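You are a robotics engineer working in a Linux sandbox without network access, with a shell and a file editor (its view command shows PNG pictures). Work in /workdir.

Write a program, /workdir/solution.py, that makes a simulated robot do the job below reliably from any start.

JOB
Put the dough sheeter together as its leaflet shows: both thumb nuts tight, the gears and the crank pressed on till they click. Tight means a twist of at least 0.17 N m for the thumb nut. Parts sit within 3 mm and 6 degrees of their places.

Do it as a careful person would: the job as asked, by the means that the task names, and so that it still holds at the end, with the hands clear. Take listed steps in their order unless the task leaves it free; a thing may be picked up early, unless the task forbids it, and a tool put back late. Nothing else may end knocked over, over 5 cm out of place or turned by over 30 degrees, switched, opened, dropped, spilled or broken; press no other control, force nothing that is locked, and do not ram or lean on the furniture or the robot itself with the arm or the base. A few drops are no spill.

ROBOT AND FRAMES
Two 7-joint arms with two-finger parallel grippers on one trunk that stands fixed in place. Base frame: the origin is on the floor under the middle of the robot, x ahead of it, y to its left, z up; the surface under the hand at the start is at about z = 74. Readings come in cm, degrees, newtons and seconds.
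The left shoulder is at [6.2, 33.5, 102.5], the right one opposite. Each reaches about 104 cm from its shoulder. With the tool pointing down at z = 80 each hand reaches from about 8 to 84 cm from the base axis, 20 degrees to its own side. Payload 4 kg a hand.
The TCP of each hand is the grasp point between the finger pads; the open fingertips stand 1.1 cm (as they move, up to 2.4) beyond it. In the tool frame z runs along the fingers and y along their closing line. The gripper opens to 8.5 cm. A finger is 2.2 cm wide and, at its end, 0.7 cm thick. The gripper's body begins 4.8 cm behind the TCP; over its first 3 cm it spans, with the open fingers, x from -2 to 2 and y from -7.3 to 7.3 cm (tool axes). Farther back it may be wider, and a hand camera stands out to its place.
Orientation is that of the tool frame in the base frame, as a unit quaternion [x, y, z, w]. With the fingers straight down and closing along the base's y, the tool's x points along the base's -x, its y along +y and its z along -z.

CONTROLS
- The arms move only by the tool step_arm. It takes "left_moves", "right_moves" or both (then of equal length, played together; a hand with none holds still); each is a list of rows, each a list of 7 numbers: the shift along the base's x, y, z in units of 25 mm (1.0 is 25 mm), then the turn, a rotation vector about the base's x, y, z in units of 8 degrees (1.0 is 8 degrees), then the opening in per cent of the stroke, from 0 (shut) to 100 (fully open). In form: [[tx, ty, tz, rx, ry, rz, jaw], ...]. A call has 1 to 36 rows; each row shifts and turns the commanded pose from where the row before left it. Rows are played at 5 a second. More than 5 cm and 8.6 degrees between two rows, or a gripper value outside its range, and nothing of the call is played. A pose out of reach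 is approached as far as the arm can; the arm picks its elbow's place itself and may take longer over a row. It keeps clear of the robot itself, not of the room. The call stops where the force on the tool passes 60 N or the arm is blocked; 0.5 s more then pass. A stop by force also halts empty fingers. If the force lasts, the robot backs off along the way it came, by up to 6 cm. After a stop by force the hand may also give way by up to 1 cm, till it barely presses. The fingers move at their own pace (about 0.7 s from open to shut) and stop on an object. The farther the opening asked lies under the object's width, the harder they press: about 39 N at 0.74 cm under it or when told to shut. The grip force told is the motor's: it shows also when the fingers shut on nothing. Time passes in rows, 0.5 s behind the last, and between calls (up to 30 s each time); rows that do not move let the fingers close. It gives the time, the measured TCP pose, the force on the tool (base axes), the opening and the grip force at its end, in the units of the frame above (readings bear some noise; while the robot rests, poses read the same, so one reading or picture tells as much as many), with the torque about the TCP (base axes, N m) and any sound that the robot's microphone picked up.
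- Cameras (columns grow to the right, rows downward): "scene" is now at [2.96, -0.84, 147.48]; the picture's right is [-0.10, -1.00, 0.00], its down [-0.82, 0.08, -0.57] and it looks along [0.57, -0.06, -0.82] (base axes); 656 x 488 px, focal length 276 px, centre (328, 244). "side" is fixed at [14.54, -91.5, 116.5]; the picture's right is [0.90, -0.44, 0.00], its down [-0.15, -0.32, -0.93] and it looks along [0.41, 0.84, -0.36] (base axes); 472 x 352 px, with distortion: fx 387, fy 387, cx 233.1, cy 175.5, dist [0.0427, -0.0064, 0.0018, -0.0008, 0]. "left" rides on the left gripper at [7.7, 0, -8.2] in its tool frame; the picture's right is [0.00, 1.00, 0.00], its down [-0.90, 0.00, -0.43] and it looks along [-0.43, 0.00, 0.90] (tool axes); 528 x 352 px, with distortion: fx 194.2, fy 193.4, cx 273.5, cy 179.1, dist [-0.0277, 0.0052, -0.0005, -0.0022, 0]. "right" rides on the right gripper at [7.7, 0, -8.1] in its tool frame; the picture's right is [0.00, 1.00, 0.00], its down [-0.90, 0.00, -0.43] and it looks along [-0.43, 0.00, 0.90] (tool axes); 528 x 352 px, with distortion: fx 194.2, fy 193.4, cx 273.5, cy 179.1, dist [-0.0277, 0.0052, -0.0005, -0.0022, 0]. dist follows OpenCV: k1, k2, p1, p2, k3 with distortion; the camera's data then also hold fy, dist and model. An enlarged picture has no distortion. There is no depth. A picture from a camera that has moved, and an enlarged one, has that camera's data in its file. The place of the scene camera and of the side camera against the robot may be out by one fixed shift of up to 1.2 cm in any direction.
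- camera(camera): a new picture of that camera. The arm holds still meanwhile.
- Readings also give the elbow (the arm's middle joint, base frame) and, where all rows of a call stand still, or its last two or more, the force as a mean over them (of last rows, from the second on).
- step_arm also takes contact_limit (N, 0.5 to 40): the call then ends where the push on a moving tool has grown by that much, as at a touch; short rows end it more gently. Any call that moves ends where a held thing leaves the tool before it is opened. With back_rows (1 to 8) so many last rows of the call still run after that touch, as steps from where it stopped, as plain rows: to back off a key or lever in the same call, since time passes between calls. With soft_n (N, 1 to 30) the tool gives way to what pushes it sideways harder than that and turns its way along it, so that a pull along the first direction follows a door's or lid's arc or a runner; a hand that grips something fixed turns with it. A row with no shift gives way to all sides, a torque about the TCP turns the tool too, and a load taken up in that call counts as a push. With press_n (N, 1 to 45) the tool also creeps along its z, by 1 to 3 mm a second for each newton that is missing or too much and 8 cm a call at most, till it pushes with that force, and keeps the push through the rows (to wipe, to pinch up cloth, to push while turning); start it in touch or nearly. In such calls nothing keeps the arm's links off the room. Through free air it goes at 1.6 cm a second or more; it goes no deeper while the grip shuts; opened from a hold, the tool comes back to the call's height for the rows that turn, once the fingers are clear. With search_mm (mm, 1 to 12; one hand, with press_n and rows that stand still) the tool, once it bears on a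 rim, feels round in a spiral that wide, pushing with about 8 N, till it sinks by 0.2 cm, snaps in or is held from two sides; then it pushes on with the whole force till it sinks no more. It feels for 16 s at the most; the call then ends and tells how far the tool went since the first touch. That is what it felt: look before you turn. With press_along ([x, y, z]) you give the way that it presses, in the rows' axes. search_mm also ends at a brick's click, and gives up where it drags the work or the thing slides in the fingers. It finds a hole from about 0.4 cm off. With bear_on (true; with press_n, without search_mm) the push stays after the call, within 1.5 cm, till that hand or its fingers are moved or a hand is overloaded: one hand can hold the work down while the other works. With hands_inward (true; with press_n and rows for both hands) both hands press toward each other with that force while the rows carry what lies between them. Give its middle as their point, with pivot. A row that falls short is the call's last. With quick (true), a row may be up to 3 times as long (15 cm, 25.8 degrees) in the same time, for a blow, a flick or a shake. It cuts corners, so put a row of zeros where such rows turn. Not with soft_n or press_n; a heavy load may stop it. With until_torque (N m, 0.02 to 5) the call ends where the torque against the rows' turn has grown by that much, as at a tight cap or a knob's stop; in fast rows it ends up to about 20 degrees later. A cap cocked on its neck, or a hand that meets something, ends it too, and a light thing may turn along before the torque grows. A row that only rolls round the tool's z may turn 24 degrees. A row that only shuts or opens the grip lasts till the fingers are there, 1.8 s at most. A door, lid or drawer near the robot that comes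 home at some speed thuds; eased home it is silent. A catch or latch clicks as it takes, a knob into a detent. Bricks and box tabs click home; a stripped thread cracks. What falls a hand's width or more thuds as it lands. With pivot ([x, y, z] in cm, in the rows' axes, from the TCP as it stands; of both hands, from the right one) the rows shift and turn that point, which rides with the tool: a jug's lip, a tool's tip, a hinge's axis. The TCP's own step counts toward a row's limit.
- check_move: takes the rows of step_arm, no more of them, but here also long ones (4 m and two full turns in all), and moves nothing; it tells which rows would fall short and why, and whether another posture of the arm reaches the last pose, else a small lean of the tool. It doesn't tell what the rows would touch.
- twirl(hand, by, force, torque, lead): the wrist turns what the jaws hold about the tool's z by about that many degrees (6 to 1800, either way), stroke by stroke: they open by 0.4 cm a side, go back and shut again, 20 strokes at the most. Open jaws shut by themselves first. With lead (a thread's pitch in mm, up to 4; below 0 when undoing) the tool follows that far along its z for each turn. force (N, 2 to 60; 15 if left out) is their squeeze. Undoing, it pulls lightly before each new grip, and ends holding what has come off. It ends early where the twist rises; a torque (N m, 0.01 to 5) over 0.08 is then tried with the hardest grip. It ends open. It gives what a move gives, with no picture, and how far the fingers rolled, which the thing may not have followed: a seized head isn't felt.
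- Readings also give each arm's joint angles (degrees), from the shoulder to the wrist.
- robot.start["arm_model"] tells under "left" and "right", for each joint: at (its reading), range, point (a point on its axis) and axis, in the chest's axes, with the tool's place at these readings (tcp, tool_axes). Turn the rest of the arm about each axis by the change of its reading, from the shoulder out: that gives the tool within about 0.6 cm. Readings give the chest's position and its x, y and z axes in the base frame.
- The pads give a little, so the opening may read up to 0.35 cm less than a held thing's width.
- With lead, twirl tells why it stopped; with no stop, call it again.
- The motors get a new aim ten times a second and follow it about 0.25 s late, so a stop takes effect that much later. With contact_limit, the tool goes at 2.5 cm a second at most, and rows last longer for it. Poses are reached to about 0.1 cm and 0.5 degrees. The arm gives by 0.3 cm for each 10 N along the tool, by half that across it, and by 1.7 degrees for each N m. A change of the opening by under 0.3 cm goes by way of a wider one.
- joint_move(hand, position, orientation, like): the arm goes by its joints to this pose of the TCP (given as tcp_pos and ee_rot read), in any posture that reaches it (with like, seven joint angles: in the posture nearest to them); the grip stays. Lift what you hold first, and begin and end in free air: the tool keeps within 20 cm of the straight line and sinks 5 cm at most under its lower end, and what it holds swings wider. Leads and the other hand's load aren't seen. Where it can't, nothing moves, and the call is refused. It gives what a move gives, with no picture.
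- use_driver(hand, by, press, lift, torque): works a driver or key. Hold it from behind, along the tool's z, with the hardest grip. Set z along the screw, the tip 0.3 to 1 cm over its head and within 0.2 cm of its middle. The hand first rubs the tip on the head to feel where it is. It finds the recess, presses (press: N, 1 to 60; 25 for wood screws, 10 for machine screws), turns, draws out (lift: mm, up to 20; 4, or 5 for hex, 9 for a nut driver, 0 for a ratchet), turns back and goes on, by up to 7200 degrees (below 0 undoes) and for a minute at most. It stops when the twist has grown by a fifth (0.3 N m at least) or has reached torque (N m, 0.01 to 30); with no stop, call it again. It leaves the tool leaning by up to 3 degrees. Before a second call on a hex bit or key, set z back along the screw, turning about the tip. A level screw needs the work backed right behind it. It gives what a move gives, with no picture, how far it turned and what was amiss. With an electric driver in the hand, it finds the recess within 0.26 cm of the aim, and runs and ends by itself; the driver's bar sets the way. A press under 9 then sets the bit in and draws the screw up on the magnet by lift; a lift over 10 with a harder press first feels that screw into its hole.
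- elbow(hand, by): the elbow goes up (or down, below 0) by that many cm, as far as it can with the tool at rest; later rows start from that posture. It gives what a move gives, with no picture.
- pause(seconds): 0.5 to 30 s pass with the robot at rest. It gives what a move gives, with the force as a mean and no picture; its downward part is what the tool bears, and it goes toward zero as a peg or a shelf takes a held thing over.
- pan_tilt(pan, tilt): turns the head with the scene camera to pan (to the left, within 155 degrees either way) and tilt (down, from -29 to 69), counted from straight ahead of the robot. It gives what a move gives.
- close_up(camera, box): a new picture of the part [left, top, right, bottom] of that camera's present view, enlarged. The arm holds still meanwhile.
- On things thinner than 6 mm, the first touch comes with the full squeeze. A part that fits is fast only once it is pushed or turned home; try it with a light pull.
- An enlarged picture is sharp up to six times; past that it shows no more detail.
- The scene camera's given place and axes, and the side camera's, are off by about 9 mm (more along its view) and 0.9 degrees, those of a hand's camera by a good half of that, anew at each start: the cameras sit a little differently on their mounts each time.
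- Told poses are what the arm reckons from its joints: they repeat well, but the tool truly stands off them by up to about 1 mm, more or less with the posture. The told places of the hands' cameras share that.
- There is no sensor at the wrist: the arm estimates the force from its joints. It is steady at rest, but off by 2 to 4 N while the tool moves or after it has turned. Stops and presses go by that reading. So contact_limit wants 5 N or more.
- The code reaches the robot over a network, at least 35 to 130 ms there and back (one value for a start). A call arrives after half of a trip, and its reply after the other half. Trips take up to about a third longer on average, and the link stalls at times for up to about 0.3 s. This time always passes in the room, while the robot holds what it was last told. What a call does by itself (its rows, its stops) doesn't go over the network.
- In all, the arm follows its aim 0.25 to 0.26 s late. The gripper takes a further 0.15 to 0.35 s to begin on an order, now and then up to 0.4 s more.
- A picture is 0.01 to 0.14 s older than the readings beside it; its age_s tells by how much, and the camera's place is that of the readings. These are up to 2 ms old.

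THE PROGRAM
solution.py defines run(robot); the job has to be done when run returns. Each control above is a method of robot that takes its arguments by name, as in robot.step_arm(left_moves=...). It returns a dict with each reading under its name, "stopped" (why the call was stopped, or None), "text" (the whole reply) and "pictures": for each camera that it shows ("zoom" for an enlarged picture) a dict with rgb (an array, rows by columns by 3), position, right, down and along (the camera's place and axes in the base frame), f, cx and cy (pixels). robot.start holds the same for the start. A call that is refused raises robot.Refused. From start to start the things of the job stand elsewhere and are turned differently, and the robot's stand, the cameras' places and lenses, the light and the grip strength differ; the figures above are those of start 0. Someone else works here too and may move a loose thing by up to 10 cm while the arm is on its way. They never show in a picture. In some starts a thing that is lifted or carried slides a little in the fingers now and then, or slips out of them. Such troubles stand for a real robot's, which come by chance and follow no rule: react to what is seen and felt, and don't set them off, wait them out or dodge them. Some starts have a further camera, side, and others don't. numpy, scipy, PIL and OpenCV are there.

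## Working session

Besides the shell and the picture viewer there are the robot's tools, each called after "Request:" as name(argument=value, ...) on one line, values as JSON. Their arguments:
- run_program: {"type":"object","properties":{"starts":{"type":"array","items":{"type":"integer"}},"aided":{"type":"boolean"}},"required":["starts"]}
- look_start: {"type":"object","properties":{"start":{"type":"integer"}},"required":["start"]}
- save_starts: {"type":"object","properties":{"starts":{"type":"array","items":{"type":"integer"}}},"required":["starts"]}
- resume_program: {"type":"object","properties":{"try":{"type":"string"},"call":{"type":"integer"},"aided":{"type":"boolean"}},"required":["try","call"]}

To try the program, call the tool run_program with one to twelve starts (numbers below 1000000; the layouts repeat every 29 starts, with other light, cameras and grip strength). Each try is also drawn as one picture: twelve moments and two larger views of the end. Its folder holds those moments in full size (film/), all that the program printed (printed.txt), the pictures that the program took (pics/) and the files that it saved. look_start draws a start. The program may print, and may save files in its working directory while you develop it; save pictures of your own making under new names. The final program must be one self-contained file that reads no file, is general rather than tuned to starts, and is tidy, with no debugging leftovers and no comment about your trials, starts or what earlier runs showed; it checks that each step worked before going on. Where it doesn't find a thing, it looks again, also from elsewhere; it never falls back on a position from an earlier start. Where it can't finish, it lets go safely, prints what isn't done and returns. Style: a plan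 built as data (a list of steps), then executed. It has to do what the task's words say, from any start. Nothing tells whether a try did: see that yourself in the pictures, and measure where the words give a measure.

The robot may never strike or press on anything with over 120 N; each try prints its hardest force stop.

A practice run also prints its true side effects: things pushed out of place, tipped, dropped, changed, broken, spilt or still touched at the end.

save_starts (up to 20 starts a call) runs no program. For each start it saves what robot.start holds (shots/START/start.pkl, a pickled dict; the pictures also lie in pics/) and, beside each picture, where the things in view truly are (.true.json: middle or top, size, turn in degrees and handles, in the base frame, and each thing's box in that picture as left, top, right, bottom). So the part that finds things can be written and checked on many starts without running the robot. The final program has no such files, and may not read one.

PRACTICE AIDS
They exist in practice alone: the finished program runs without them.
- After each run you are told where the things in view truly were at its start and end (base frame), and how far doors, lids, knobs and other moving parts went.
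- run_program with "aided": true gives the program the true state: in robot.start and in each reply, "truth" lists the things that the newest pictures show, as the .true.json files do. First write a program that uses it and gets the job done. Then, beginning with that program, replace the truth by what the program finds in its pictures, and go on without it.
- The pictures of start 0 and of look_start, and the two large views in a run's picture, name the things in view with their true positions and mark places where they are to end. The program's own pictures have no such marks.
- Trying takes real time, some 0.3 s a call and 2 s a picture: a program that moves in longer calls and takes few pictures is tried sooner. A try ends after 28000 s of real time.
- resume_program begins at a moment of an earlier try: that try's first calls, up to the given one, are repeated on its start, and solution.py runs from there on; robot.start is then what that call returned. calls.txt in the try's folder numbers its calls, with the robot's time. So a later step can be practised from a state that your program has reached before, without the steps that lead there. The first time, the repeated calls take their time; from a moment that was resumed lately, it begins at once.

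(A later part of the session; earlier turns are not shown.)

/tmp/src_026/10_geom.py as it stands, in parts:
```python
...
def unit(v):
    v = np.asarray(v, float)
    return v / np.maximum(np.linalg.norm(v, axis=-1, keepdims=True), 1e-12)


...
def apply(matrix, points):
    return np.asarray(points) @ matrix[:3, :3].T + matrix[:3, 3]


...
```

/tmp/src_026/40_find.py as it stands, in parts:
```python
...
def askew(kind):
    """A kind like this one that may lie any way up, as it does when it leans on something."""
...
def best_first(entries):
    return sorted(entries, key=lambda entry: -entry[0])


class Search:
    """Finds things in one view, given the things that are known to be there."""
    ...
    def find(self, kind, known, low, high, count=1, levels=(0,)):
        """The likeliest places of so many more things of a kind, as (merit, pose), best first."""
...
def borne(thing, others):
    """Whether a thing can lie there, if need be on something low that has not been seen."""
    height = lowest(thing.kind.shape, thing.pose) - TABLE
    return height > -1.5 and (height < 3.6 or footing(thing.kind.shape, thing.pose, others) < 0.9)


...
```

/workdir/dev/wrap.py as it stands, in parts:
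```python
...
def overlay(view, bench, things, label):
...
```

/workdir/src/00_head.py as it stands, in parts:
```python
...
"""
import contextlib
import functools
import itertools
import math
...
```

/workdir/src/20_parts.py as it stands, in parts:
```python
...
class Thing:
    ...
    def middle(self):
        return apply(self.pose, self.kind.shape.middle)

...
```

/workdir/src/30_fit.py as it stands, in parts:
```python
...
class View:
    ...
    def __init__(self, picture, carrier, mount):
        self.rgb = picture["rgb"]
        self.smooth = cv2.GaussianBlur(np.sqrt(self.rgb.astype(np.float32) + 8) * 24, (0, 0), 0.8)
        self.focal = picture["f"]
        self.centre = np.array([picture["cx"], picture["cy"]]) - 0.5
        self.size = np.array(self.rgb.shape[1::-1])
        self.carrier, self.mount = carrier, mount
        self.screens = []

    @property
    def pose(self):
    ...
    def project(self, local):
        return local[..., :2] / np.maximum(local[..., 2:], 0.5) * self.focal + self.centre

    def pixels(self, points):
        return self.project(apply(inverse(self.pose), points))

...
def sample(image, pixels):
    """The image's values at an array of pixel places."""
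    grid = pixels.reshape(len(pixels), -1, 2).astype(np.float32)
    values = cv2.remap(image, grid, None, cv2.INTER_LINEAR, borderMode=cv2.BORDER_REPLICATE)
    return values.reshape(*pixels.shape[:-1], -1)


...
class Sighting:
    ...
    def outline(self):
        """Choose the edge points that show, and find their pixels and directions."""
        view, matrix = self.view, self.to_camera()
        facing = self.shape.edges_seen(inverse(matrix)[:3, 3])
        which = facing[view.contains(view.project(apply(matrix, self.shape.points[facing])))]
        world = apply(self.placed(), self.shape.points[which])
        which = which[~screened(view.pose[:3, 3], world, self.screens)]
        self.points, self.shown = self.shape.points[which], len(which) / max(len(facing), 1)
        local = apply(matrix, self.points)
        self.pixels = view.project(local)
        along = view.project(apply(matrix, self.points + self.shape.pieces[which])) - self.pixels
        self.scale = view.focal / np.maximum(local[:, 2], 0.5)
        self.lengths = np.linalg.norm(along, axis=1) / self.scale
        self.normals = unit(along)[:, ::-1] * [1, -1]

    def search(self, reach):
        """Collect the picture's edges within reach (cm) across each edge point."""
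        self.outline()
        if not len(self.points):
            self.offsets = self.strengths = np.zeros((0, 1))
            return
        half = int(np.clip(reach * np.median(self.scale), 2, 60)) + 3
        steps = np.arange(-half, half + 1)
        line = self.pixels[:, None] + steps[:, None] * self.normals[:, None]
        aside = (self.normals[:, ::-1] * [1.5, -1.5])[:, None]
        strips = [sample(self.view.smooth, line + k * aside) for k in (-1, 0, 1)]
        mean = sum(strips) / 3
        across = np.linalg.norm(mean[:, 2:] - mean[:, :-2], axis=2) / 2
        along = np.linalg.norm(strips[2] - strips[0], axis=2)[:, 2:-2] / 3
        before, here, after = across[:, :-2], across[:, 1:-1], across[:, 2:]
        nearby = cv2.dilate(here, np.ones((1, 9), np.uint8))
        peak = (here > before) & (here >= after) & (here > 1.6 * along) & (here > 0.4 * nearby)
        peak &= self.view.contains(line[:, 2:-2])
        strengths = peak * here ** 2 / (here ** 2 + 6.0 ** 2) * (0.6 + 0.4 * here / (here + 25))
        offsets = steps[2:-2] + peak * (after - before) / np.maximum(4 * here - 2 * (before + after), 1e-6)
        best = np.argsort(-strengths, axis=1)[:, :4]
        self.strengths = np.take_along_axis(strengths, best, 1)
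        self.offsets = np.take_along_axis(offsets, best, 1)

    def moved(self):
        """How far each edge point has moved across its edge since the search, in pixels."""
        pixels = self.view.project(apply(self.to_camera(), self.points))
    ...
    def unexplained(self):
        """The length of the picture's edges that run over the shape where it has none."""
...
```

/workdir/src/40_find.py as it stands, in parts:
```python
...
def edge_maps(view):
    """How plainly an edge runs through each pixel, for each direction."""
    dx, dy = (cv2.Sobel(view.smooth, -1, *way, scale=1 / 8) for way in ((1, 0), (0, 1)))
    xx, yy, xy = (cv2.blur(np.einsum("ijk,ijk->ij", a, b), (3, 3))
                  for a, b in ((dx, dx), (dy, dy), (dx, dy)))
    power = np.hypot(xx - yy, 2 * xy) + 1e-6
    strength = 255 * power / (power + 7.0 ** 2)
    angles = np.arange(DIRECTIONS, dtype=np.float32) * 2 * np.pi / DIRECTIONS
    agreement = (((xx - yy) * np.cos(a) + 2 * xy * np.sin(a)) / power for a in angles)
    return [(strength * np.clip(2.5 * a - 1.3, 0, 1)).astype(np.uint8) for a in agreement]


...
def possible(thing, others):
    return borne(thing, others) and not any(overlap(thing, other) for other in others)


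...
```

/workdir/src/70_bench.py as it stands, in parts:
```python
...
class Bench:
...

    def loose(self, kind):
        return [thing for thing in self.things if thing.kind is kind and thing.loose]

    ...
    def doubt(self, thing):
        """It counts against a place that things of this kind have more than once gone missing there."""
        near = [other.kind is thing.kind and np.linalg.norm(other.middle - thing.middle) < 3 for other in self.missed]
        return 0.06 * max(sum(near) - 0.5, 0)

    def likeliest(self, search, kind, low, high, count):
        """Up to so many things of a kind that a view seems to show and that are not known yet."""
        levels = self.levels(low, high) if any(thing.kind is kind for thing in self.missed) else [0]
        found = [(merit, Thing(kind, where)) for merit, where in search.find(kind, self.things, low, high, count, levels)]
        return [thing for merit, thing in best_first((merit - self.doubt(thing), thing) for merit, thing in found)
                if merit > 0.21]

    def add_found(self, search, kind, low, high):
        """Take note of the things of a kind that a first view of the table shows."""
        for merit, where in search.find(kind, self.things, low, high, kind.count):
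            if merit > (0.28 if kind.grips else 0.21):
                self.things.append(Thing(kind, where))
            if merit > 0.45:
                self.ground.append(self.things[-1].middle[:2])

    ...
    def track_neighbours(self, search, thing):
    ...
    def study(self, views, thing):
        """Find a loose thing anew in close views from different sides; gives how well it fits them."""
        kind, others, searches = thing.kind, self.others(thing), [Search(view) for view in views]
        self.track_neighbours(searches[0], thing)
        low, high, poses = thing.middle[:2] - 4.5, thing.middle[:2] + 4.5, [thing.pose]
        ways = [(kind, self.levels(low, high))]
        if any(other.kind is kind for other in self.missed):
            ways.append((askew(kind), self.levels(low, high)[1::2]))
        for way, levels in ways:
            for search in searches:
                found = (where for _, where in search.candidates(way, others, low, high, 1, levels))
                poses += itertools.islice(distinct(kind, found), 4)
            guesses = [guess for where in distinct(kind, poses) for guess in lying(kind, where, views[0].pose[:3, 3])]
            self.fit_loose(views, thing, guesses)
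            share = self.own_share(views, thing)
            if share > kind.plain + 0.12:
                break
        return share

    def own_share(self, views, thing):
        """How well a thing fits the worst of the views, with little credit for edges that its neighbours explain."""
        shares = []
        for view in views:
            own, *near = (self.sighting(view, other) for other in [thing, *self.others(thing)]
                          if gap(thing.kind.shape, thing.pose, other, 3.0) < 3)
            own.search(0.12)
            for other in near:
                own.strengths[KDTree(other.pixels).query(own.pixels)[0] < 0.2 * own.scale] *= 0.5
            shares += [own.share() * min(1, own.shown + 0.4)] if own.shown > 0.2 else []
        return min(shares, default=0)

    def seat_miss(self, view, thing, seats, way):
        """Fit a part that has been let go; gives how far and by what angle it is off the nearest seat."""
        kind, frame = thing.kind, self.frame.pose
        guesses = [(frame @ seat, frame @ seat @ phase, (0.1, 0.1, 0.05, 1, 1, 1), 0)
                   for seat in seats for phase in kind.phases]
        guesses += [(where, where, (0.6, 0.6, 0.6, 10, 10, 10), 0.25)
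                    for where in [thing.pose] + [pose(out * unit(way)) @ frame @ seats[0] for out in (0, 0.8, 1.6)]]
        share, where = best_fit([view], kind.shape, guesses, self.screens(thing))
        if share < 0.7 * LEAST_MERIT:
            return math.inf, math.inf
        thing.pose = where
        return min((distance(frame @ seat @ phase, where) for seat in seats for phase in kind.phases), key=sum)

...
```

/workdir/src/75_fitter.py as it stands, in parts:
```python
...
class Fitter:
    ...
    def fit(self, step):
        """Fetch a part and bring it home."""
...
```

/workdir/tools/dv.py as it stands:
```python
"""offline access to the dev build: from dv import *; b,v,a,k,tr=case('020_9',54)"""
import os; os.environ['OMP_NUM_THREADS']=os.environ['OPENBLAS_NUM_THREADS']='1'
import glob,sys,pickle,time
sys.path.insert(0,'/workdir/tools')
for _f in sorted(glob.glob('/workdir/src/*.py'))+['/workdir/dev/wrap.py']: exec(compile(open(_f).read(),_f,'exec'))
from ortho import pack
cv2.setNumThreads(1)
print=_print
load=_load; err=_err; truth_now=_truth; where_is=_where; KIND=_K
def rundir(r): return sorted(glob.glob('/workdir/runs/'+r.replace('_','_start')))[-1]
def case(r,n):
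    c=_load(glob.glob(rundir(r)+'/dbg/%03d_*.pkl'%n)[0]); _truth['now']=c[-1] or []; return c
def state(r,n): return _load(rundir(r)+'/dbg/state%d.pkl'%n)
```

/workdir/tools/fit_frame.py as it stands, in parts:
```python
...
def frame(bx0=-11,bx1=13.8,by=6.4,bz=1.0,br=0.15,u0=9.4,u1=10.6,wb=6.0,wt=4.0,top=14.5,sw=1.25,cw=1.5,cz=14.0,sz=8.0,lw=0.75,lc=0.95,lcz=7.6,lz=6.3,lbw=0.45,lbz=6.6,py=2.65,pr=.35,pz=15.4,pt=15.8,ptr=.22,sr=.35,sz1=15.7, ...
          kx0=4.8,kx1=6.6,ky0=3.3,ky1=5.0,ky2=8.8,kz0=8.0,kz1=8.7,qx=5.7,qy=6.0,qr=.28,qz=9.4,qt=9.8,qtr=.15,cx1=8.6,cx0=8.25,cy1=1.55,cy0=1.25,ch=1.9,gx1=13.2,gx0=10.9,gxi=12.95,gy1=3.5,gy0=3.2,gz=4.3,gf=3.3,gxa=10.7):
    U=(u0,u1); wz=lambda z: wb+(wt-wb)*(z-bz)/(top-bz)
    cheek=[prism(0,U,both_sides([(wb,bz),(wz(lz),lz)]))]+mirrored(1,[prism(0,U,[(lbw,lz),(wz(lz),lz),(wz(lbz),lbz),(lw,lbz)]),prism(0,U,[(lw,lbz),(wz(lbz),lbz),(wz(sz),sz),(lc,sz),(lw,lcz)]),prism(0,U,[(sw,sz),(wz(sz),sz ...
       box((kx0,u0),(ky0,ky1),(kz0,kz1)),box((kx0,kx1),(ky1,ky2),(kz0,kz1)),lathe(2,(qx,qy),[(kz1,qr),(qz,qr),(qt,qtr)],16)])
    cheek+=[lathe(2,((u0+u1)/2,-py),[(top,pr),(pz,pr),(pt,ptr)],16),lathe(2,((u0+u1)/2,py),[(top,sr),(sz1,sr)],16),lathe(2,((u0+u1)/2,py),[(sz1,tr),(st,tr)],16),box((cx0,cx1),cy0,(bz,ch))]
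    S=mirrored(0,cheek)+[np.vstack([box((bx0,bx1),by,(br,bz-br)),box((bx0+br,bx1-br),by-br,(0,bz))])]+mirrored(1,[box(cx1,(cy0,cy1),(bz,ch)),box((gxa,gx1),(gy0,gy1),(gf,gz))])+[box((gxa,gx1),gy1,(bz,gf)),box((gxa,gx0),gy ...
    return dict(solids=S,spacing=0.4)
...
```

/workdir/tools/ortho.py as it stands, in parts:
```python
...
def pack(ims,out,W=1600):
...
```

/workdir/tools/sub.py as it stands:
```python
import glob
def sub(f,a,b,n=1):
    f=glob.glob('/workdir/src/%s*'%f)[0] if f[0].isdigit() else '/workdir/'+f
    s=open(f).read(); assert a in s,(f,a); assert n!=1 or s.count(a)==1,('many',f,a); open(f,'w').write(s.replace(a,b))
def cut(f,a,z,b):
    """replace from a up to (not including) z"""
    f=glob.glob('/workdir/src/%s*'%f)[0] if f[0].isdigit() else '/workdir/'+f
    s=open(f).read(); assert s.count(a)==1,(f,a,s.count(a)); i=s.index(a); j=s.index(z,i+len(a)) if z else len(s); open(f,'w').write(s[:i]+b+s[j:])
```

```bash
cd /workdir && cat > /tmp/e14.py <<'EOF'
import sys; sys.path.insert(0,'tools')
from sub import *
sub('40','''    return borne(thing, others) and not any(''','''    return (not thing.loose or borne(thing, others)) and not any(''')
sub('30','''        self.screens = []
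''','''        self.screens = []
        self.credit = np.ones(self.rgb.shape[:2], np.float32)       # how much an edge counts at each pixel
''')
sub('30','''        self.strengths = np.take_along_axis(strengths, best, 1)
        self.offsets = np.take_along_axis(offsets, best, 1)
''','''        self.offsets = np.take_along_axis(offsets, best, 1)
        credit = sample(self.view.credit, self.pixels[:, None] + self.offsets[..., None] * self.normals[:, None])
        self.strengths = np.take_along_axis(strengths, best, 1) * credit[..., 0]
''')
sub('40','strength = 255 * power / (power + 7.0 ** 2)','strength = 255 * view.credit * power / (power + 7.0 ** 2)')
sub('30','''        along = view.project(apply(matrix, self.points + self.shape.pieces[which])) - self.pixels
''','''        self.along = view.project(apply(matrix, self.points + self.shape.pieces[which])) - self.pixels
''')
sub('30','''np.linalg.norm(along, axis=1) / self.scale
        self.normals = unit(along)''','''np.linalg.norm(self.along, axis=1) / self.scale
        self.normals = unit(self.along)''')
sub('00','import contextlib\n','import contextlib\nimport copy\n')
sub('70','''    def loose(self, kind):''','''    def unexplained(self, view, *left_out):
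        """A copy of a view in which the edges of the known things count for little."""
        view = copy.copy(view)
        view.credit = view.credit.copy()
        for sighting in (self.sighting(view, thing) for thing in self.others(*left_out)):
            ends = np.round([sighting.pixels + way * sighting.along for way in (-0.5, 0.5)]).astype(int)
            for start, end, scale in zip(*ends.tolist(), sighting.scale):
                cv2.line(view.credit, start, end, 0.45, min(round(0.25 * scale) + 2, 30))
        return view

    def loose(self, kind):''')
cut('70','''        kind, others, searches = thing.kind''','''        low, high, poses''','''        self.track_neighbours(Search(views[0]), thing)
        views = [self.unexplained(view, thing) for view in views]
        kind, others, searches = thing.kind, self.others(thing), [Search(view) for view in views]
''')
cut('70','''    def own_share(''','''    def seat_miss''','''    def least_share(self, views, thing):
        """How well a thing fits the worst of the views that show it."""
        sightings = (self.sighting(view, thing) for view in views)
        return min((fit([s], [], [0.12]) * min(1, s.shown + 0.4) for s in sightings if s.shown > 0.2), default=0)

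''')
sub('70','share = self.own_share(views, thing)','share = self.least_share(views, thing)')
cut('70','''    def likeliest(''','''    def add_found''','''    def likeliest(self, view, kind, low, high, leaning):
        """A few things of a kind that a view seems to show and that are not known yet."""
        levels = self.levels(low, high) if any(thing.kind is kind for thing in self.missed) else [0]
        found = Search(self.unexplained(view)).find(askew(kind) if leaning else kind, self.things, low, high, 2, levels)
        found = [(merit, Thing(kind, where)) for merit, where in found]
        return [thing for merit, thing in best_first((merit - self.doubt(thing), thing) for merit, thing in found)
                if merit > 0.21]

''')
EOF
python3 /tmp/e14.py; cat > /tmp/t6.py <<'EOF'
import sys; sys.path.insert(0,'/workdir/tools')
import dv
from dv import *
for a in sys.argv[1:]:
    if '=' in a: exec(a,dv.__dict__)
def one(c):
    r,n=c.split(':'); b,v,a,k,tr=case(r,int(n)); kind,low,high=a[:3]; t0=time.time(); out=[]
    m=b.frame.middle[:2]; low,high=np.maximum(low,m-18),np.minimum(high,m+18)
    S=Search(b.unexplained(v)); F=S.find(askew(kind),b.things,low,high,2,b.levels(low,high)[::2]); T=[Thing(kind,w) for _,w in F]
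    print(c,kind.name,len(askew(kind).ups),['%.2f %s'%(m,err(t)) for (m,_),t in zip(F,T)],'%.0fs'%(time.time()-t0),flush=True)
    im=overlay(v,b,T,c)[0]; return cv2.resize(im,None,fx=650/im.shape[1],fy=650/im.shape[1],interpolation=cv2.INTER_AREA)
import multiprocessing as mp
with mp.Pool(2) as p: pack(p.map(one,[a for a in sys.argv[1:] if ':' in a],1),'a')
EOF
timeout 550 python3 /tmp/t6.py 027_44:59 027_50:59
```

```text
027_44:59 feed shelf 41 ['0.20 ERR [ 0.84  0.86 -0.23] tilt 74', '0.15 ERR [-14.59   1.2   -1.76] tilt 0'] 39s
027_50:59 feed shelf 41 ['0.45 ERR [-15.29  -0.87  -5.88] tilt 28', '0.25 ERR [-7.99 -0.5  -3.48] tilt 28'] 49s
```

```bash
cd /workdir && wc -l src/*.py dev/*.py && cat src/75_fitter.py
```

```text
    19 src/00_head.py
   206 src/10_geom.py
   224 src/20_parts.py
   191 src/30_fit.py
   249 src/40_find.py
    88 src/50_arm.py
   279 src/60_route.py
   243 src/65_robot.py
   258 src/70_bench.py
   680 src/75_fitter.py
    55 src/80_plan.py
    98 dev/base.py
    33 dev/exp.py
    14 dev/exp_gear.py
   163 dev/wrap.py
  2800 total


# ---------------------------------------------------------------------------
# Carrying out the steps
# ---------------------------------------------------------------------------

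ATTEMPTS = 9
TOUCH = 7               # N
PITCH = 0.125           # of the studs' thread
TIGHT = 0.25            # N m
SHORTEST_STROKE = 8     # poses


class Fitter:
    def __init__(self, robot):
        self.link, self.bench = Link(robot), Bench()
        self.head = Head(self.link)
        self.hands = {name: Hand(self.link, name) for name in HANDS}
        self.hand = self.hands["left"]
        self.shunned = []       # tool poses that have been tried in vain during this step
        self.stale = []         # and those from which it has looked already

    def carry_out(self, step):
        """Do a step, trying again after each setback; tells whether it got done."""
        self.shunned, self.stale = [], []
        for _ in range(ATTEMPTS):
            try:
                if step.action is not Fitter.survey:
                    self.find_missing()
                step.action(self, step)
                return True
            except Setback as setback:
                print(f"Setback ({step.text}): {setback}")
                if isinstance(setback, Missing):
                    self.bench.forget(setback.thing)
        return False

    @contextlib.contextmanager
    def trying(self, tool):
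        """Shun a tool pose for the rest of the step if the work there meets a setback."""
        self.shunned.append(tool)
        yield
        self.shunned.pop()

    def stand_down(self):
        """Set down what is still held, and take the hands away."""
        try:
            if self.hand.held:
                self.set_down()
            self.use(None)
        except Setback as setback:
            print("The hands stay where they are:", setback)

    def use(self, name):
        """Park the other hand and work with this one; with None both are parked."""
        for hand in self.hands.values():
            if hand.name != name and distance(hand.tool, hand.rest)[0] > 1:
                hand.travel(hand.rest, self.bench.things)
        self.hand = self.hands.get(name, self.hand)
        return self.hand

    # -- Looking --

    def overview(self):
        self.use(None)
        table = box(*zip(TABLE_LOW, TABLE_HIGH), (TABLE, TABLE))
        return self.head.look(np.vstack([table, (TABLE_HIGH[0] + BACK_ROW[0], 0, TABLE + 27)]))

    def view_of(self, point, radius, names=None, focal=190, handicap=lambda tool: 0):
        """Take a hand's camera over a point and look at what lies round it; the first name is preferred."""
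        def drawback(tool):
            return handicap(tool) + 1.5 * sum(abs(tool - other).max() < 3 for other in self.stale)

        names = names or sorted(HANDS, key=lambda name: name != self.hand.name)[:1 if self.hand.held else 2]
        options = [(*self.hands[name].viewpoint(point, self.bench.things, drawback), name) for name in names]
        _, tool, name = min(options, key=lambda option: option[0] + 4 * names.index(option[2]))
        if tool is None:
            raise Setback("no hand can look there")
        self.stale.append(tool)
        self.use(name).travel(tool, self.bench.things)
        if not self.hand.held and self.hand.opening < STROKE:
            self.hand.set_jaws(STROKE)
        return self.hand.look(point + lathe(2, (0, 0), [(0, radius)]), focal)

    def views_of(self, marks, count, things, radius, names=None, focal=190, suits=lambda way: True):
        """Views from different sides, from which the things hide few of the marks; all but the first have to suit."""
        def hidden(tool):
            camera = tool @ CAMERA_MOUNT
            local = apply(inverse(camera), marks)
            return (screened(camera[:3, 3], marks, [*screens, (fingers_shape(STROKE), tool, 0.3)])
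                    | (abs(local[:, :2] / local[:, 2:] + (0, 0.15)) > (1.1, 0.6)).any(1))

        def handicap(tool):
            way = unit((tool @ CAMERA_MOUNT)[:3, 3] - middle)
            if any(way @ other > 0.87 or not suits(way) for other in ways):
                return 40
            return 30 * np.average(hidden(tool), weights=weights)

        middle, ways, weights = marks.mean(0), [], np.ones(len(marks))
        screens = [(thing.kind.shape, thing.pose, -0.1) for thing in things
                   if np.linalg.norm(thing.middle - middle) < thing.kind.shape.radius + radius + 10]
        for _ in range(count):
            view = self.view_of(middle, radius, names, focal, handicap)
            ways.append(unit(view.pose[:3, 3] - middle))
            weights[hidden(view.carrier.pose)] *= 3
            yield view

    def calibrate(self, name):
        """Find how a hand's camera sits, from views of the frame at both ends and turned about."""
        bench, hand, sightings = self.bench, self.hands[name], []
        frame = Belief(None, (2, 2, 0, 0, 0, 5))
        for end, least_turn in ((6, 0), (-6, 0), (0, 115)):
            before = hand.tool
            view = self.view_of(apply(bench.frame.pose, (end, 0, 3)), 23, [name], 330,
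                                lambda tool: 0 if distance(before, tool)[1] >= least_turn else math.inf)
            if not bench.find_frame(Search(view), bench.frame.middle[:2] - 12, bench.frame.middle[:2] + 12):
                raise Setback("the hand's camera does not show the frame")
            if not sightings:
                frame.pose = frame.prior = on_table(bench.frame.pose)
            view.carrier = Belief(view.carrier.pose, (0.04,) * 6)
            view.carrier.pose = frame.pose @ inverse(bench.frame.pose) @ view.carrier.prior
            sightings.append(Sighting(view, FRAME.shape, [frame]))
        fit(sightings, [frame, hand.mount] + [sighting.view.carrier for sighting in sightings], (0.6, 0.4, 0.25, 0.12))
        bench.place_frame(frame.pose)
        if min(fit([sighting], [], [0.12]) for sighting in sightings) < LEAST_MERIT:
            hand.mount.pose = CAMERA_MOUNT
            raise Setback("the views of the frame do not agree")

    def survey(self, step):
        self.bench = bench = Bench()
        for hand in self.hands.values():
            if distance(hand.tool, hand.rest)[0] > 1:
                hand.follow([shift(z=max(0, TABLE + 38 - hand.aim[2, 3])) @ hand.aim])
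        search = Search(self.overview())
        bench.add_found(search, LEAFLET, TABLE_LOW + BACK_ROW, TABLE_HIGH + BACK_ROW)
        if not bench.find_frame(search, TABLE_LOW, TABLE_HIGH):
            raise Setback("the frame is not to be seen")
        from_afar = bench.frame.pose
        for name in reversed(HANDS):
            self.calibrate(name)
        self.head.align(search.view, from_afar, bench.frame.pose)
        bench.things = [bench.frame]
        for kind in KINDS:
            bench.add_found(search, kind, *np.array([TABLE_LOW, TABLE_HIGH]) + BACK_ROW * (kind is LEAFLET))

    def find_missing(self):
        for kind in KINDS:
            while kind.grips and self.bench.lacks(kind):
                self.seek(kind)

    def seek(self, kind):
        """Look for a thing: where it was last, from the head, along the frame's sides, and all over the table."""
        bench, doubtful = self.bench, []

        def shows(view, low, high):
            if kind is FRAME:
                return bench.find_frame(Search(view), low, high)
            for thing in bench.likeliest(Search(view), kind, low, high, 2):
                bench.things.append(thing)
                with contextlib.suppress(Missing):
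                    doubtful.append((self.inspect(thing) - bench.doubt(thing), thing))
                    if doubtful[-1][0] > kind.plain + 0.08:
                        return True
                bench.forget(thing)
            return False

        def shows_near(place):
            try:
                view = self.view_of(np.r_[place[:2], TABLE], 21, focal=450)
            except Missing:
                raise
            except Setback:
                return False
            return shows(view, place[:2] - 19, place[:2] + 19)

        def shows_among(marks):
            views = self.views_of(marks, 3, bench.machine, 17, focal=450)
            return any(shows(view, marks.min(0)[:2] - 7, marks.max(0)[:2] + 7) for view in views)

        last = [thing.middle for thing in [bench.frame] + bench.missed if thing.kind is kind][-1:]
        sides = [apply(bench.frame.pose, marks) for marks in mirrored(1, [grid((-7, -2.5, 2.5, 7), (4, 6.5, 9), [2.5])])]
        behind_frame = bench.frame.middle * [1.25, 1.25, 0]
        cells = sorted(grid((35, 60, 75), (-45, -22, 0, 22, 45), [0]), key=lambda at: np.linalg.norm(at - behind_frame))
        if (any(map(shows_near, last)) or shows(self.overview(), TABLE_LOW, TABLE_HIGH)
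                or any(map(shows_among, sides)) or any(map(shows_near, [behind_frame] + cells))):
            return
        if not doubtful:
            raise Setback(f"the {kind.name} is not to be seen")
        bench.things.append(replace(best_first(doubtful)[0][1]))

    def inspect(self, thing, name=None):
        """See from close by how a thing lies; gives how well it fits what is seen."""
        kind, before = thing.kind, thing.pose
        marks = apply(before, kind.shape.points[::len(kind.shape.points) // 40])
        views = list(self.views_of(marks, 2, self.bench.others(thing), kind.shape.radius + 7,
                                   name and [name, OTHER[name]], suits=lambda way: abs(way @ before[:3, 0]) >= kind.slant))
        share = self.bench.study(views, thing)
        if share < kind.plain:
            raise Missing(thing, "is not where it seemed to be")
        if kind.tip:
            thing.pose = max((thing.pose @ way for way in about(Z, 2)),
                             key=lambda where: self.tip_merit(thing, where) * 1.2 ** (where[:, 0] @ before[:, 0]))
        thing.studied = True
        return share

    def tip_merit(self, thing, where):
        """How plainly an enlarged picture shows a part's telling end where that pose would have it.

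        A plain bore's edge shows inside a chamfer too, so a chamfered face gets the benefit of the doubt.
        """
        tip = thing.kind.tip
        view = self.hand.look(apply(where, tip.points))
        share, _ = best_fit([view], tip, [(where, where, (0.12, 0.1, 0.1, 0, 0, 0), 0)], self.bench.screens(thing))
        return (share + 0.05) * (1.4 if (inverse(where) @ view.pose)[0, 3] < 0 else 1)

    def sight(self, points):
        """Measure both the frame and the part in the hand, from where the hand is."""
        hand, thing = self.hand, self.hand.held
        thing.pose = hand.tool @ hand.hold
        view = hand.look(np.vstack([points, apply(thing.pose, thing.kind.shape.corners + box(1, 1, 1))]))
        self.bench.track_hold(view, hand)
        if not self.bench.track_frame(view):
            self.seek(FRAME)
            raise Setback("the frame is not where it was")

    # -- Taking parts up and setting them down --

    def seat_berth(self, step):
        frame = self.bench.frame.pose
        return Berth([frame @ seat for seat in step.seats], frame[:3, :3] @ step.way, seated=True,
                     aside=self.bench.outward(apply(frame, step.seat)))

    def route(self, thing, berths, things=None, names=HANDS, choices=None):
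        """The best way to take a thing from where it lies to the berths."""
        source = Berth([thing.pose @ symmetry for symmetry in thing.kind.symmetries])
        if thing.way is not None:
            source.way, source.seated, source.aside = thing.way, True, self.bench.outward(thing.middle)
        return best_route(thing.kind, [*berths, source], things or self.bench.others(thing),
                          {name: 1.5 * (name != self.hand.name) for name in names}, choices, self.shunned)

    def routes_to_seat(self, thing, step):
        """Straight to the seat, or, for a long part that has fallen over, from hand to hand."""
        kind, berth = thing.kind, self.seat_berth(step)
        yield self.route(thing, [berth])
        if kind.shape.radius < 8 or flattened(kind, thing.pose)[1]:
            return
        legs = filter(None, (best_route(kind, [berth], self.bench.others(thing), {name: 0}, [grasp])
                             for name in HANDS for grasp in grasps(kind)))
        for leg in sorted(legs, key=lambda leg: leg.cost):
            giver = OTHER[leg.hand]
            firsts = [grasp for grasp in grasps(kind)
                      if meeting(self.bench.aloft, {giver: grasp, leg.hand: leg.grasp}) is not None]
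            route = firsts and self.route(thing, [], names=[giver], choices=firsts)
            yield route and replace(route, second=leg.grasp)

    def onward(self, berth, roughly=False):
        """The best way to bring what is in the hand to a berth; roughly takes no heed of how it has slid."""
        hand = self.hand
        length, angle = distance(hand.grasp.pose, inverse(hand.hold))
        grasp = hand.grasp if roughly or (length < 0.3 and angle < 4) else replace(hand.grasp, pose=inverse(hand.hold))
        route = best_route(hand.held.kind, [berth], self.bench.others(hand.held), {hand.name: 0}, [grasp], self.shunned)
        return route.visits[0] if route and not route.blockers else None

    def pick(self, thing, route):
        """Take a thing up. Gives False, with the hand empty, if it turns out to lie otherwise."""
        hand, visit, kind = self.use(route.hand), route.visits[-1], thing.kind
        hand.travel(visit.empty[-1], self.bench.things)
        hand.opening, hand.way_out, thing.studied = visit.opening, visit.empty, False
        hand.go(beyond(visit.empty, STAND_OFF)[::-1])
        view = hand.look(apply(thing.pose, kind.shape.corners + box(1.5, 1.5, 1.5)))
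        if not self.bench.settle(view, thing):
            return False
        where = nearest([thing.pose @ symmetry for symmetry in kind.symmetries], visit.pose)
        move = where @ inverse(visit.pose)
        length, angle = distance(visit.empty[0], move @ visit.empty[0])
        if length > 0.6 or angle > 7:
            thing.studied = True
            return False
        hand.way_out = [move @ tool for tool in visit.empty]
        goal = hand.way_out[0]
        hand.go([goal @ shift(z=-STAND_OFF)])
        hand.follow([goal], 0.5, contact_limit=TOUCH + 1)
        if distance(hand.tool, goal)[0] > 0.4:
            raise Setback(f"the fingers met something on the way to the {kind.name}")
        hand.take(thing, route.grasp, goal)
        thing.way = None
        hand.way_out = [pose((tool - visit.empty[0])[:3, 3]) @ pose(goal[:3, 3], (move @ tool)[:3, :3])
< truncated lines 305-402 >
...          self.shove(thing)
            return False
        return True

    def uncover(self, thing):
        """Take off a shelf that overhangs a fallen part, till the part is out; tells whether there is one."""
        for step in PLAN:
            shelf = self.bench.seated(step) if step.kind is SHELF else None
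            if shelf and gap(thing.kind.shape, [shift(z=rise) @ thing.pose for rise in (3, 6, 9)], shelf, 4.0) < 4:
                shelf.seat, shelf.way, shelf.studied = None, step.way, True
                self.move_aside(shelf)
                if not any(self.move_aside(thing) for _ in range(5)):
                    raise Setback(f"the {thing.kind.name} is still out of reach")
                self.fit(step)
                return True
        return False

    def shove(self, thing):
        """Push a part that no grasp reaches out into the open."""
        thing.studied = False
        for name, tool, end in shoves(thing, self.bench.frame, self.bench.others(thing)):
            if all(distance(tool, other)[0] > 1 for other in self.shunned):
                break
        else:
            raise Setback(f"the fingers cannot get at the {thing.kind.name}")
        self.shunned.append(tool)
        hand, way_in = self.use(name), retreat(name, tool)[::-1]
        hand.travel(way_in[0], self.bench.things)
        hand.set_jaws(0)
        hand.way_out = way_in[::-1]
        hand.go(way_in, contact_limit=TOUCH + 2)
        hand.follow([end], 0.4, contact_limit=TOUCH + 2)
        hand.way_out = retreat(name, hand.aim)
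        thing.pose, thing.way = pose(0.7 * (hand.aim - tool)[:3, 3]) @ thing.pose, None

    # -- Getting ready --

    def as_built(self, until=None):
        """The fixed things, and the parts on their seats as they will be before a step."""
        steps = itertools.takewhile(lambda step: step is not until, PLAN)
        return [thing for thing in self.bench.things if not thing.kind.grips] + [
            Thing(step.kind, self.bench.frame.pose @ step.seats[0], step.seats[0]) for step in steps if step.kind]

    def reaches(self, step):
        """Whether a hand will be able to do a step where the frame stands."""
        things = self.as_built(step)
        if step.action is Fitter.screw:
            return any(len(self.stroke(name, things[-1].pose, things[:-1])) >= SHORTEST_STROKE for name in HANDS)
        route = best_route(step.kind, [self.seat_berth(step)], things, dict.fromkeys(HANDS, 0))
        return route is not None and route.cost < 9

    def in_the_way(self, lane):
        return [thing for thing in self.bench.others(self.bench.frame)
                if gap(FRAME.shape, lane, thing, 1.5) < gap(FRAME.shape, lane[0], thing, 1.5) - 0.2]

    def needed_pushes(self):
        """The least pushes after which the hands reach all the frame's seats, and the frame's way."""
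        bench, start = self.bench, self.bench.frame.pose
        steps = sorted((step for step in PLAN[::-1] if step.kind), key=lambda step: step.action is Fitter.fit)

        def serves(where):
            bench.place_frame(where)
            hitch = next((step for step in steps if not self.reaches(step)), None)
            steps.sort(key=lambda step: step is not hitch)
            bench.place_frame(start)
            return hitch is None

        options = [] if serves(start) else grid(range(-12, 13, 2), range(-18, 19, 2), range(-90, 91, 30))
        for amounts in sorted(options, key=lambda amounts: abs(amounts) @ (1, 1, 0.2) + 3 * np.count_nonzero(amounts)):
            pushes, lane = [amount * np.eye(6)[k] for k, amount in zip((1, 0, 5), amounts) if amount], [start]
            for push in pushes:
                lane += between(lane[-1], lane[-1] @ nudge(push), 1, 5)
            nearer = lane[-1][0, 3] < start[0, 3] - 1
            on_the_table = apply(lane[-1], FRAME.shape.vertices)[:, 0].min() > np.min(bench.ground, 0)[0] - 4
            if (nearer and on_the_table and all(thing.loose for thing in self.in_the_way(lane))
                    and serves(lane[-2]) and serves(lane[-1])):
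                return pushes, lane
        return [], []

    def bring_near(self, step):
        """Push the frame to where the hands can work on it, if they can't where it is."""
        bench = self.bench
        for _ in range(3):
            pushes, bench.lane = self.needed_pushes()
            if not pushes:
                break
            for thing in self.in_the_way(bench.lane):
                if thing in self.in_the_way(bench.lane):
                    self.move_aside(thing)
            for push in pushes:
                self.push_frame(push)
        bench.lane = []

    def push_frame(self, push):
        """Push with open fingers: lengthwise against two brackets, else from within the channel."""
        bench, options = self.bench, []
        stance = shift(3.1 * np.sign(push[0]), 0, 8) if push[0] else shift(z=2.7) @ turn(90 * Z)
        give = np.sign(push) * (1, 0.7, 0, 0, 0, 6)
        for hand, flip in itertools.product(self.hands.values(), about(Z, 2)):
            start, end = (bench.frame.pose @ nudge(six) @ stance @ DOWN @ flip for six in (0 * push, push))
            path = np.array([*hand.way_up(start)[::-1], start, *between(start, end), *hand.way_up(end)])
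            if followable(hand.name, path):
                options.append((strain(hand.name, path).max() - 4 * gap(hand_shape(STROKE), path[:3], bench.frame),
                                hand, start, end))
        if not options:
            raise Setback("no hand can push the frame")
        _, hand, start, end = min(options, key=lambda option: option[0])
        way_in = [*hand.way_up(start)[::-1], start]
        self.use(hand.name).travel(way_in[0], bench.things)
        hand.opening, hand.way_out = STROKE, way_in[::-1]
        hand.go(way_in, contact_limit=TOUCH + 2)
        hand.follow([bench.frame.pose @ nudge(push + give) @ inverse(bench.frame.pose) @ start, end], 0.3, 1.5)
        hand.way_out = [hand.aim, *hand.way_up(hand.aim)]
        bench.place_frame(hand.aim @ inverse(start) @ bench.frame.pose)
        self.seek(FRAME)

    def make_room(self, step):
        """Move the parts that could not be reached once others are on the frame."""
        for later in PLAN[::-1]:
            for thing in self.bench.loose(later.kind) if later.action is Fitter.fit else ():
                if gap(thing.kind.shape, thing.pose, self.bench.frame, 6.0) < 6:
                    route = self.route(thing, [], self.as_built(later))
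                    if route is None or route.cost > 10:
                        self.move_aside(thing)

    # -- Fitting --

    def fit(self, step):
        """Fetch a part and bring it home."""
        for _ in range(6):
            if self.hand.held and self.hand.held.kind is not step.kind:
                self.set_down()
            if self.hand.held:
                return self.bring_home(step)
            thing = self.handiest(step)
            route = self.fetch(thing, lambda part: self.routes_to_seat(part, step))
            if route is None:
                self.move_aside(thing)
            elif route.second:
                self.hand_over(route.second)
        raise Setback(f"no grasp takes the {step.kind.name} to its seat")

    def handiest(self, step):
        def cost(thing):
            route = self.route(thing, [self.seat_berth(step)])
            return thing.way is None, route.cost if route else math.inf

        things = self.bench.loose(step.kind)
        return min(things, key=cost) if len(things) > 1 else things[0]

    def bring_home(self, step):
        hand, bench, thing = self.use(self.hand.name), self.bench, self.hand.held
        for looked in (False, True):
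            visit = self.onward(self.seat_berth(step))
            if visit is None or hand.tries > 1:
                self.set_down()
                raise Setback(f"the {thing.kind.name} could not reach its seat as it was held")
            if not looked or sum(distance(hand.aim, visit.loaded[-1])) > 6:
                hand.travel(visit.loaded[-1], bench.things)
            if not looked:
                self.sight(apply(bench.frame.pose, FRAME.shape.corners))
        seat = inverse(bench.frame.pose) @ visit.pose
        hand.way_out, hand.tries = visit.loaded, hand.tries + 1
        hand.go(beyond(visit.loaded, np.linalg.norm(step.way))[::-1], contact_limit=TOUCH + 2)
        self.sight(apply(visit.pose, thing.kind.shape.corners + box(4, 4, 1)))
        goal, way = bench.frame.pose @ seat @ inverse(hand.hold), bench.frame.pose[:3, :3] @ step.way
        hand.way_out = [goal @ inverse(visit.loaded[0]) @ tool for tool in visit.loaded]
        hand.go([pose(way) @ goal])
        if not self.feel_home(goal, unit(way), step.clicks):
            if thing.kind.tip:
                hand.hold = hand.hold @ turn(180 * Z)
                hand.grasp = replace(hand.grasp, pose=turn(180 * Z) @ hand.grasp.pose)
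            raise Setback(f"the {thing.kind.name} did not click this way round")
        self.let_go(visit)
        self.confirm(step, thing)

    def feel_home(self, goal, out, clicks):
        """Move in to the goal, feeling round where the part bears on a rim; False if a due click fails to come."""
        hand, sounds, inward = self.hand, len(self.link.sounds), (-out).tolist()

        def short():
            return (hand.tool - goal)[:3, 3] @ out

        def clicked():
            return any(word in str(self.link.sounds[sounds:]) for word in ("snap", "click"))

        def arrived():
            hand.follow([pose(-(short() + 0.45) * out) @ hand.aim], 0.3, contact_limit=TOUCH)
            return short() < 0.15 or (clicks and clicked())

        def arrived_beside(offset):
            hand.follow([pose(0.3 * out) @ hand.aim, pose((short() + 0.3) * out + offset) @ goal])
            return arrived()

        def arrived_by_search():
            hand.follow([hand.aim] * 3, press_n=9, search_mm=3, press_along=inward)
            return arrived()

        across = [axis for axis in self.bench.frame.pose[:3, :3].T if abs(axis @ out) < 0.5]
        offsets = [length * way * axis for length in (0.11, 0.22) for axis in across for way in (1, -1)]
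        if not (arrived() or any(map(arrived_beside, offsets)) or arrived_by_search()):
            raise Setback(f"the {hand.held.kind.name} stopped {short():.1f} cm short of its seat")
        if clicks and not clicked():
            hand.follow([hand.aim] * 5, press_n=12, press_along=inward)
        return clicked() or not clicks

    def confirm(self, step, thing):
        """Check in a picture that a part sits where it belongs."""
        bench = self.bench
        view = self.hand.look(apply(thing.pose, thing.kind.shape.corners + box(5, 5, 5)))
        bench.track_frame(view)
        seat = nearest(step.seats, inverse(bench.frame.pose) @ thing.pose)
        way = bench.frame.pose[:3, :3] @ step.way
        length, angle = bench.seat_miss(view, thing, step.seats if step.spins else [seat], way)
        if step.clicks or (length < 0.28 and angle < 5.5):
            thing.seat = nearest(step.seats, inverse(bench.frame.pose) @ thing.pose)
            bench.place_frame(bench.frame.pose)
        else:
            thing.seat, thing.way, thing.studied = None, way, length < math.inf
            raise Setback(f"the {thing.kind.name} does not sit right")

    def recheck(self, step):
        """Look again at the parts that merely rest on the frame, and put right what has shifted."""
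        for earlier in PLAN[:PLAN.index(step)]:
            if earlier.kind in (SHELF, GUARD):
                thing = self.bench.seated(earlier)
                if thing:
                    self.view_of(thing.middle, 1)
                    self.confirm(earlier, thing)
                else:
                    self.fit(earlier)

    # -- Screwing --

    @staticmethod
    def stroke(name, nut, things):
        """The longest turn about a nut (given by its pose) that a hand can make in one go, as tool poses."""
        tools = [pose(apply(nut, (0, 0, 0.3 + fingertip(2.3)))) @ turn(-angle * Z) @ DOWN
                 for angle in range(0, 360, 20)]
        free = [leeway(name, [tool, tool @ shift(z=-2.5)]).min() > 0
                and all(gap(hand_shape(3.3), tool, thing) > LEAST_GAP for thing in things) for tool in tools]
        runs = [[]]
        for tool, usable in 2 * list(zip(tools, free)):
            if not (usable and followable(name, runs[-1][-1:] + [tool])):
                runs.append([])
            runs[-1] += [tool] * bool(usable)
        return max(runs, key=len)

    def screw(self, step):
        """Run a nut down its stud in long, light strokes, and tighten it."""
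        bench = self.bench
        nut = min((thing for thing in bench.things if thing.kind is step.kind),
                  key=lambda thing: distance(thing.pose, bench.frame.pose @ step.seats[0])[0])
        start = bench.frame.pose @ pose(step.way) @ step.seats[0]
        name, tools = max(((name, self.stroke(name, start, bench.others(nut))) for name in HANDS),
                          key=lambda option: len(option[1]) + 3 * (option[0] == self.hand.name))
        if len(tools) < SHORTEST_STROKE:
            raise Setback("no hand can turn the nut where it is")
        hand = self.use(name)
        way_in = [*hand.way_up(tools[0])[::-1], tools[0]]
        hand.travel(way_in[0], bench.things)
        hand.set_jaws(3.3)
        try:
            hand.go(way_in, contact_limit=TOUCH + 2)
            if nut.seat is not None:
                nut.seat = None
                self.run_down(tools, 0.9 * 360 * step.way[2] / PITCH)
            hand.follow(tools[3:4], angle=24)
            self.tighten()
        finally:
            hand.way_out = [hand.aim, *hand.way_up(hand.aim)]
        hand.withdraw()
        self.confirm(step, nut)

    def run_down(self, tools, angle):
        hand = self.hand
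        while angle > 40:
            stroke, hand.opening = tools[:1 + int(angle / 20)], 1.95
            stopped = hand.follow(stroke, angle=24, until_torque=0.45)["stopped"]
            if hand.width < 2.05:
                hand.set_jaws(3.3)
                raise Setback("the fingers find no nut on the stud")
            hand.opening = 3.3
            reached = np.argmin([distance(tool, hand.aim)[1] for tool in stroke])
            hand.follow([hand.aim, stroke[reached]])
            hand.follow(stroke[reached::-1], angle=24)
            angle = 0 if stopped else angle - 20 * reached

    def tighten(self):
        hand, stopped = self.hand, None
        for _ in range(5):
            stopped = stopped or self.link.call("twirl", hand=hand.name, by=720, force=20, torque=TIGHT,
                                                lead=4 * PITCH)["stopped"]
        hand.aim, hand.opening = hand.tool, hand.width
        if "torque asked" not in (stopped or ""):
            raise Setback(f"the nut did not come tight: {stopped}")
```

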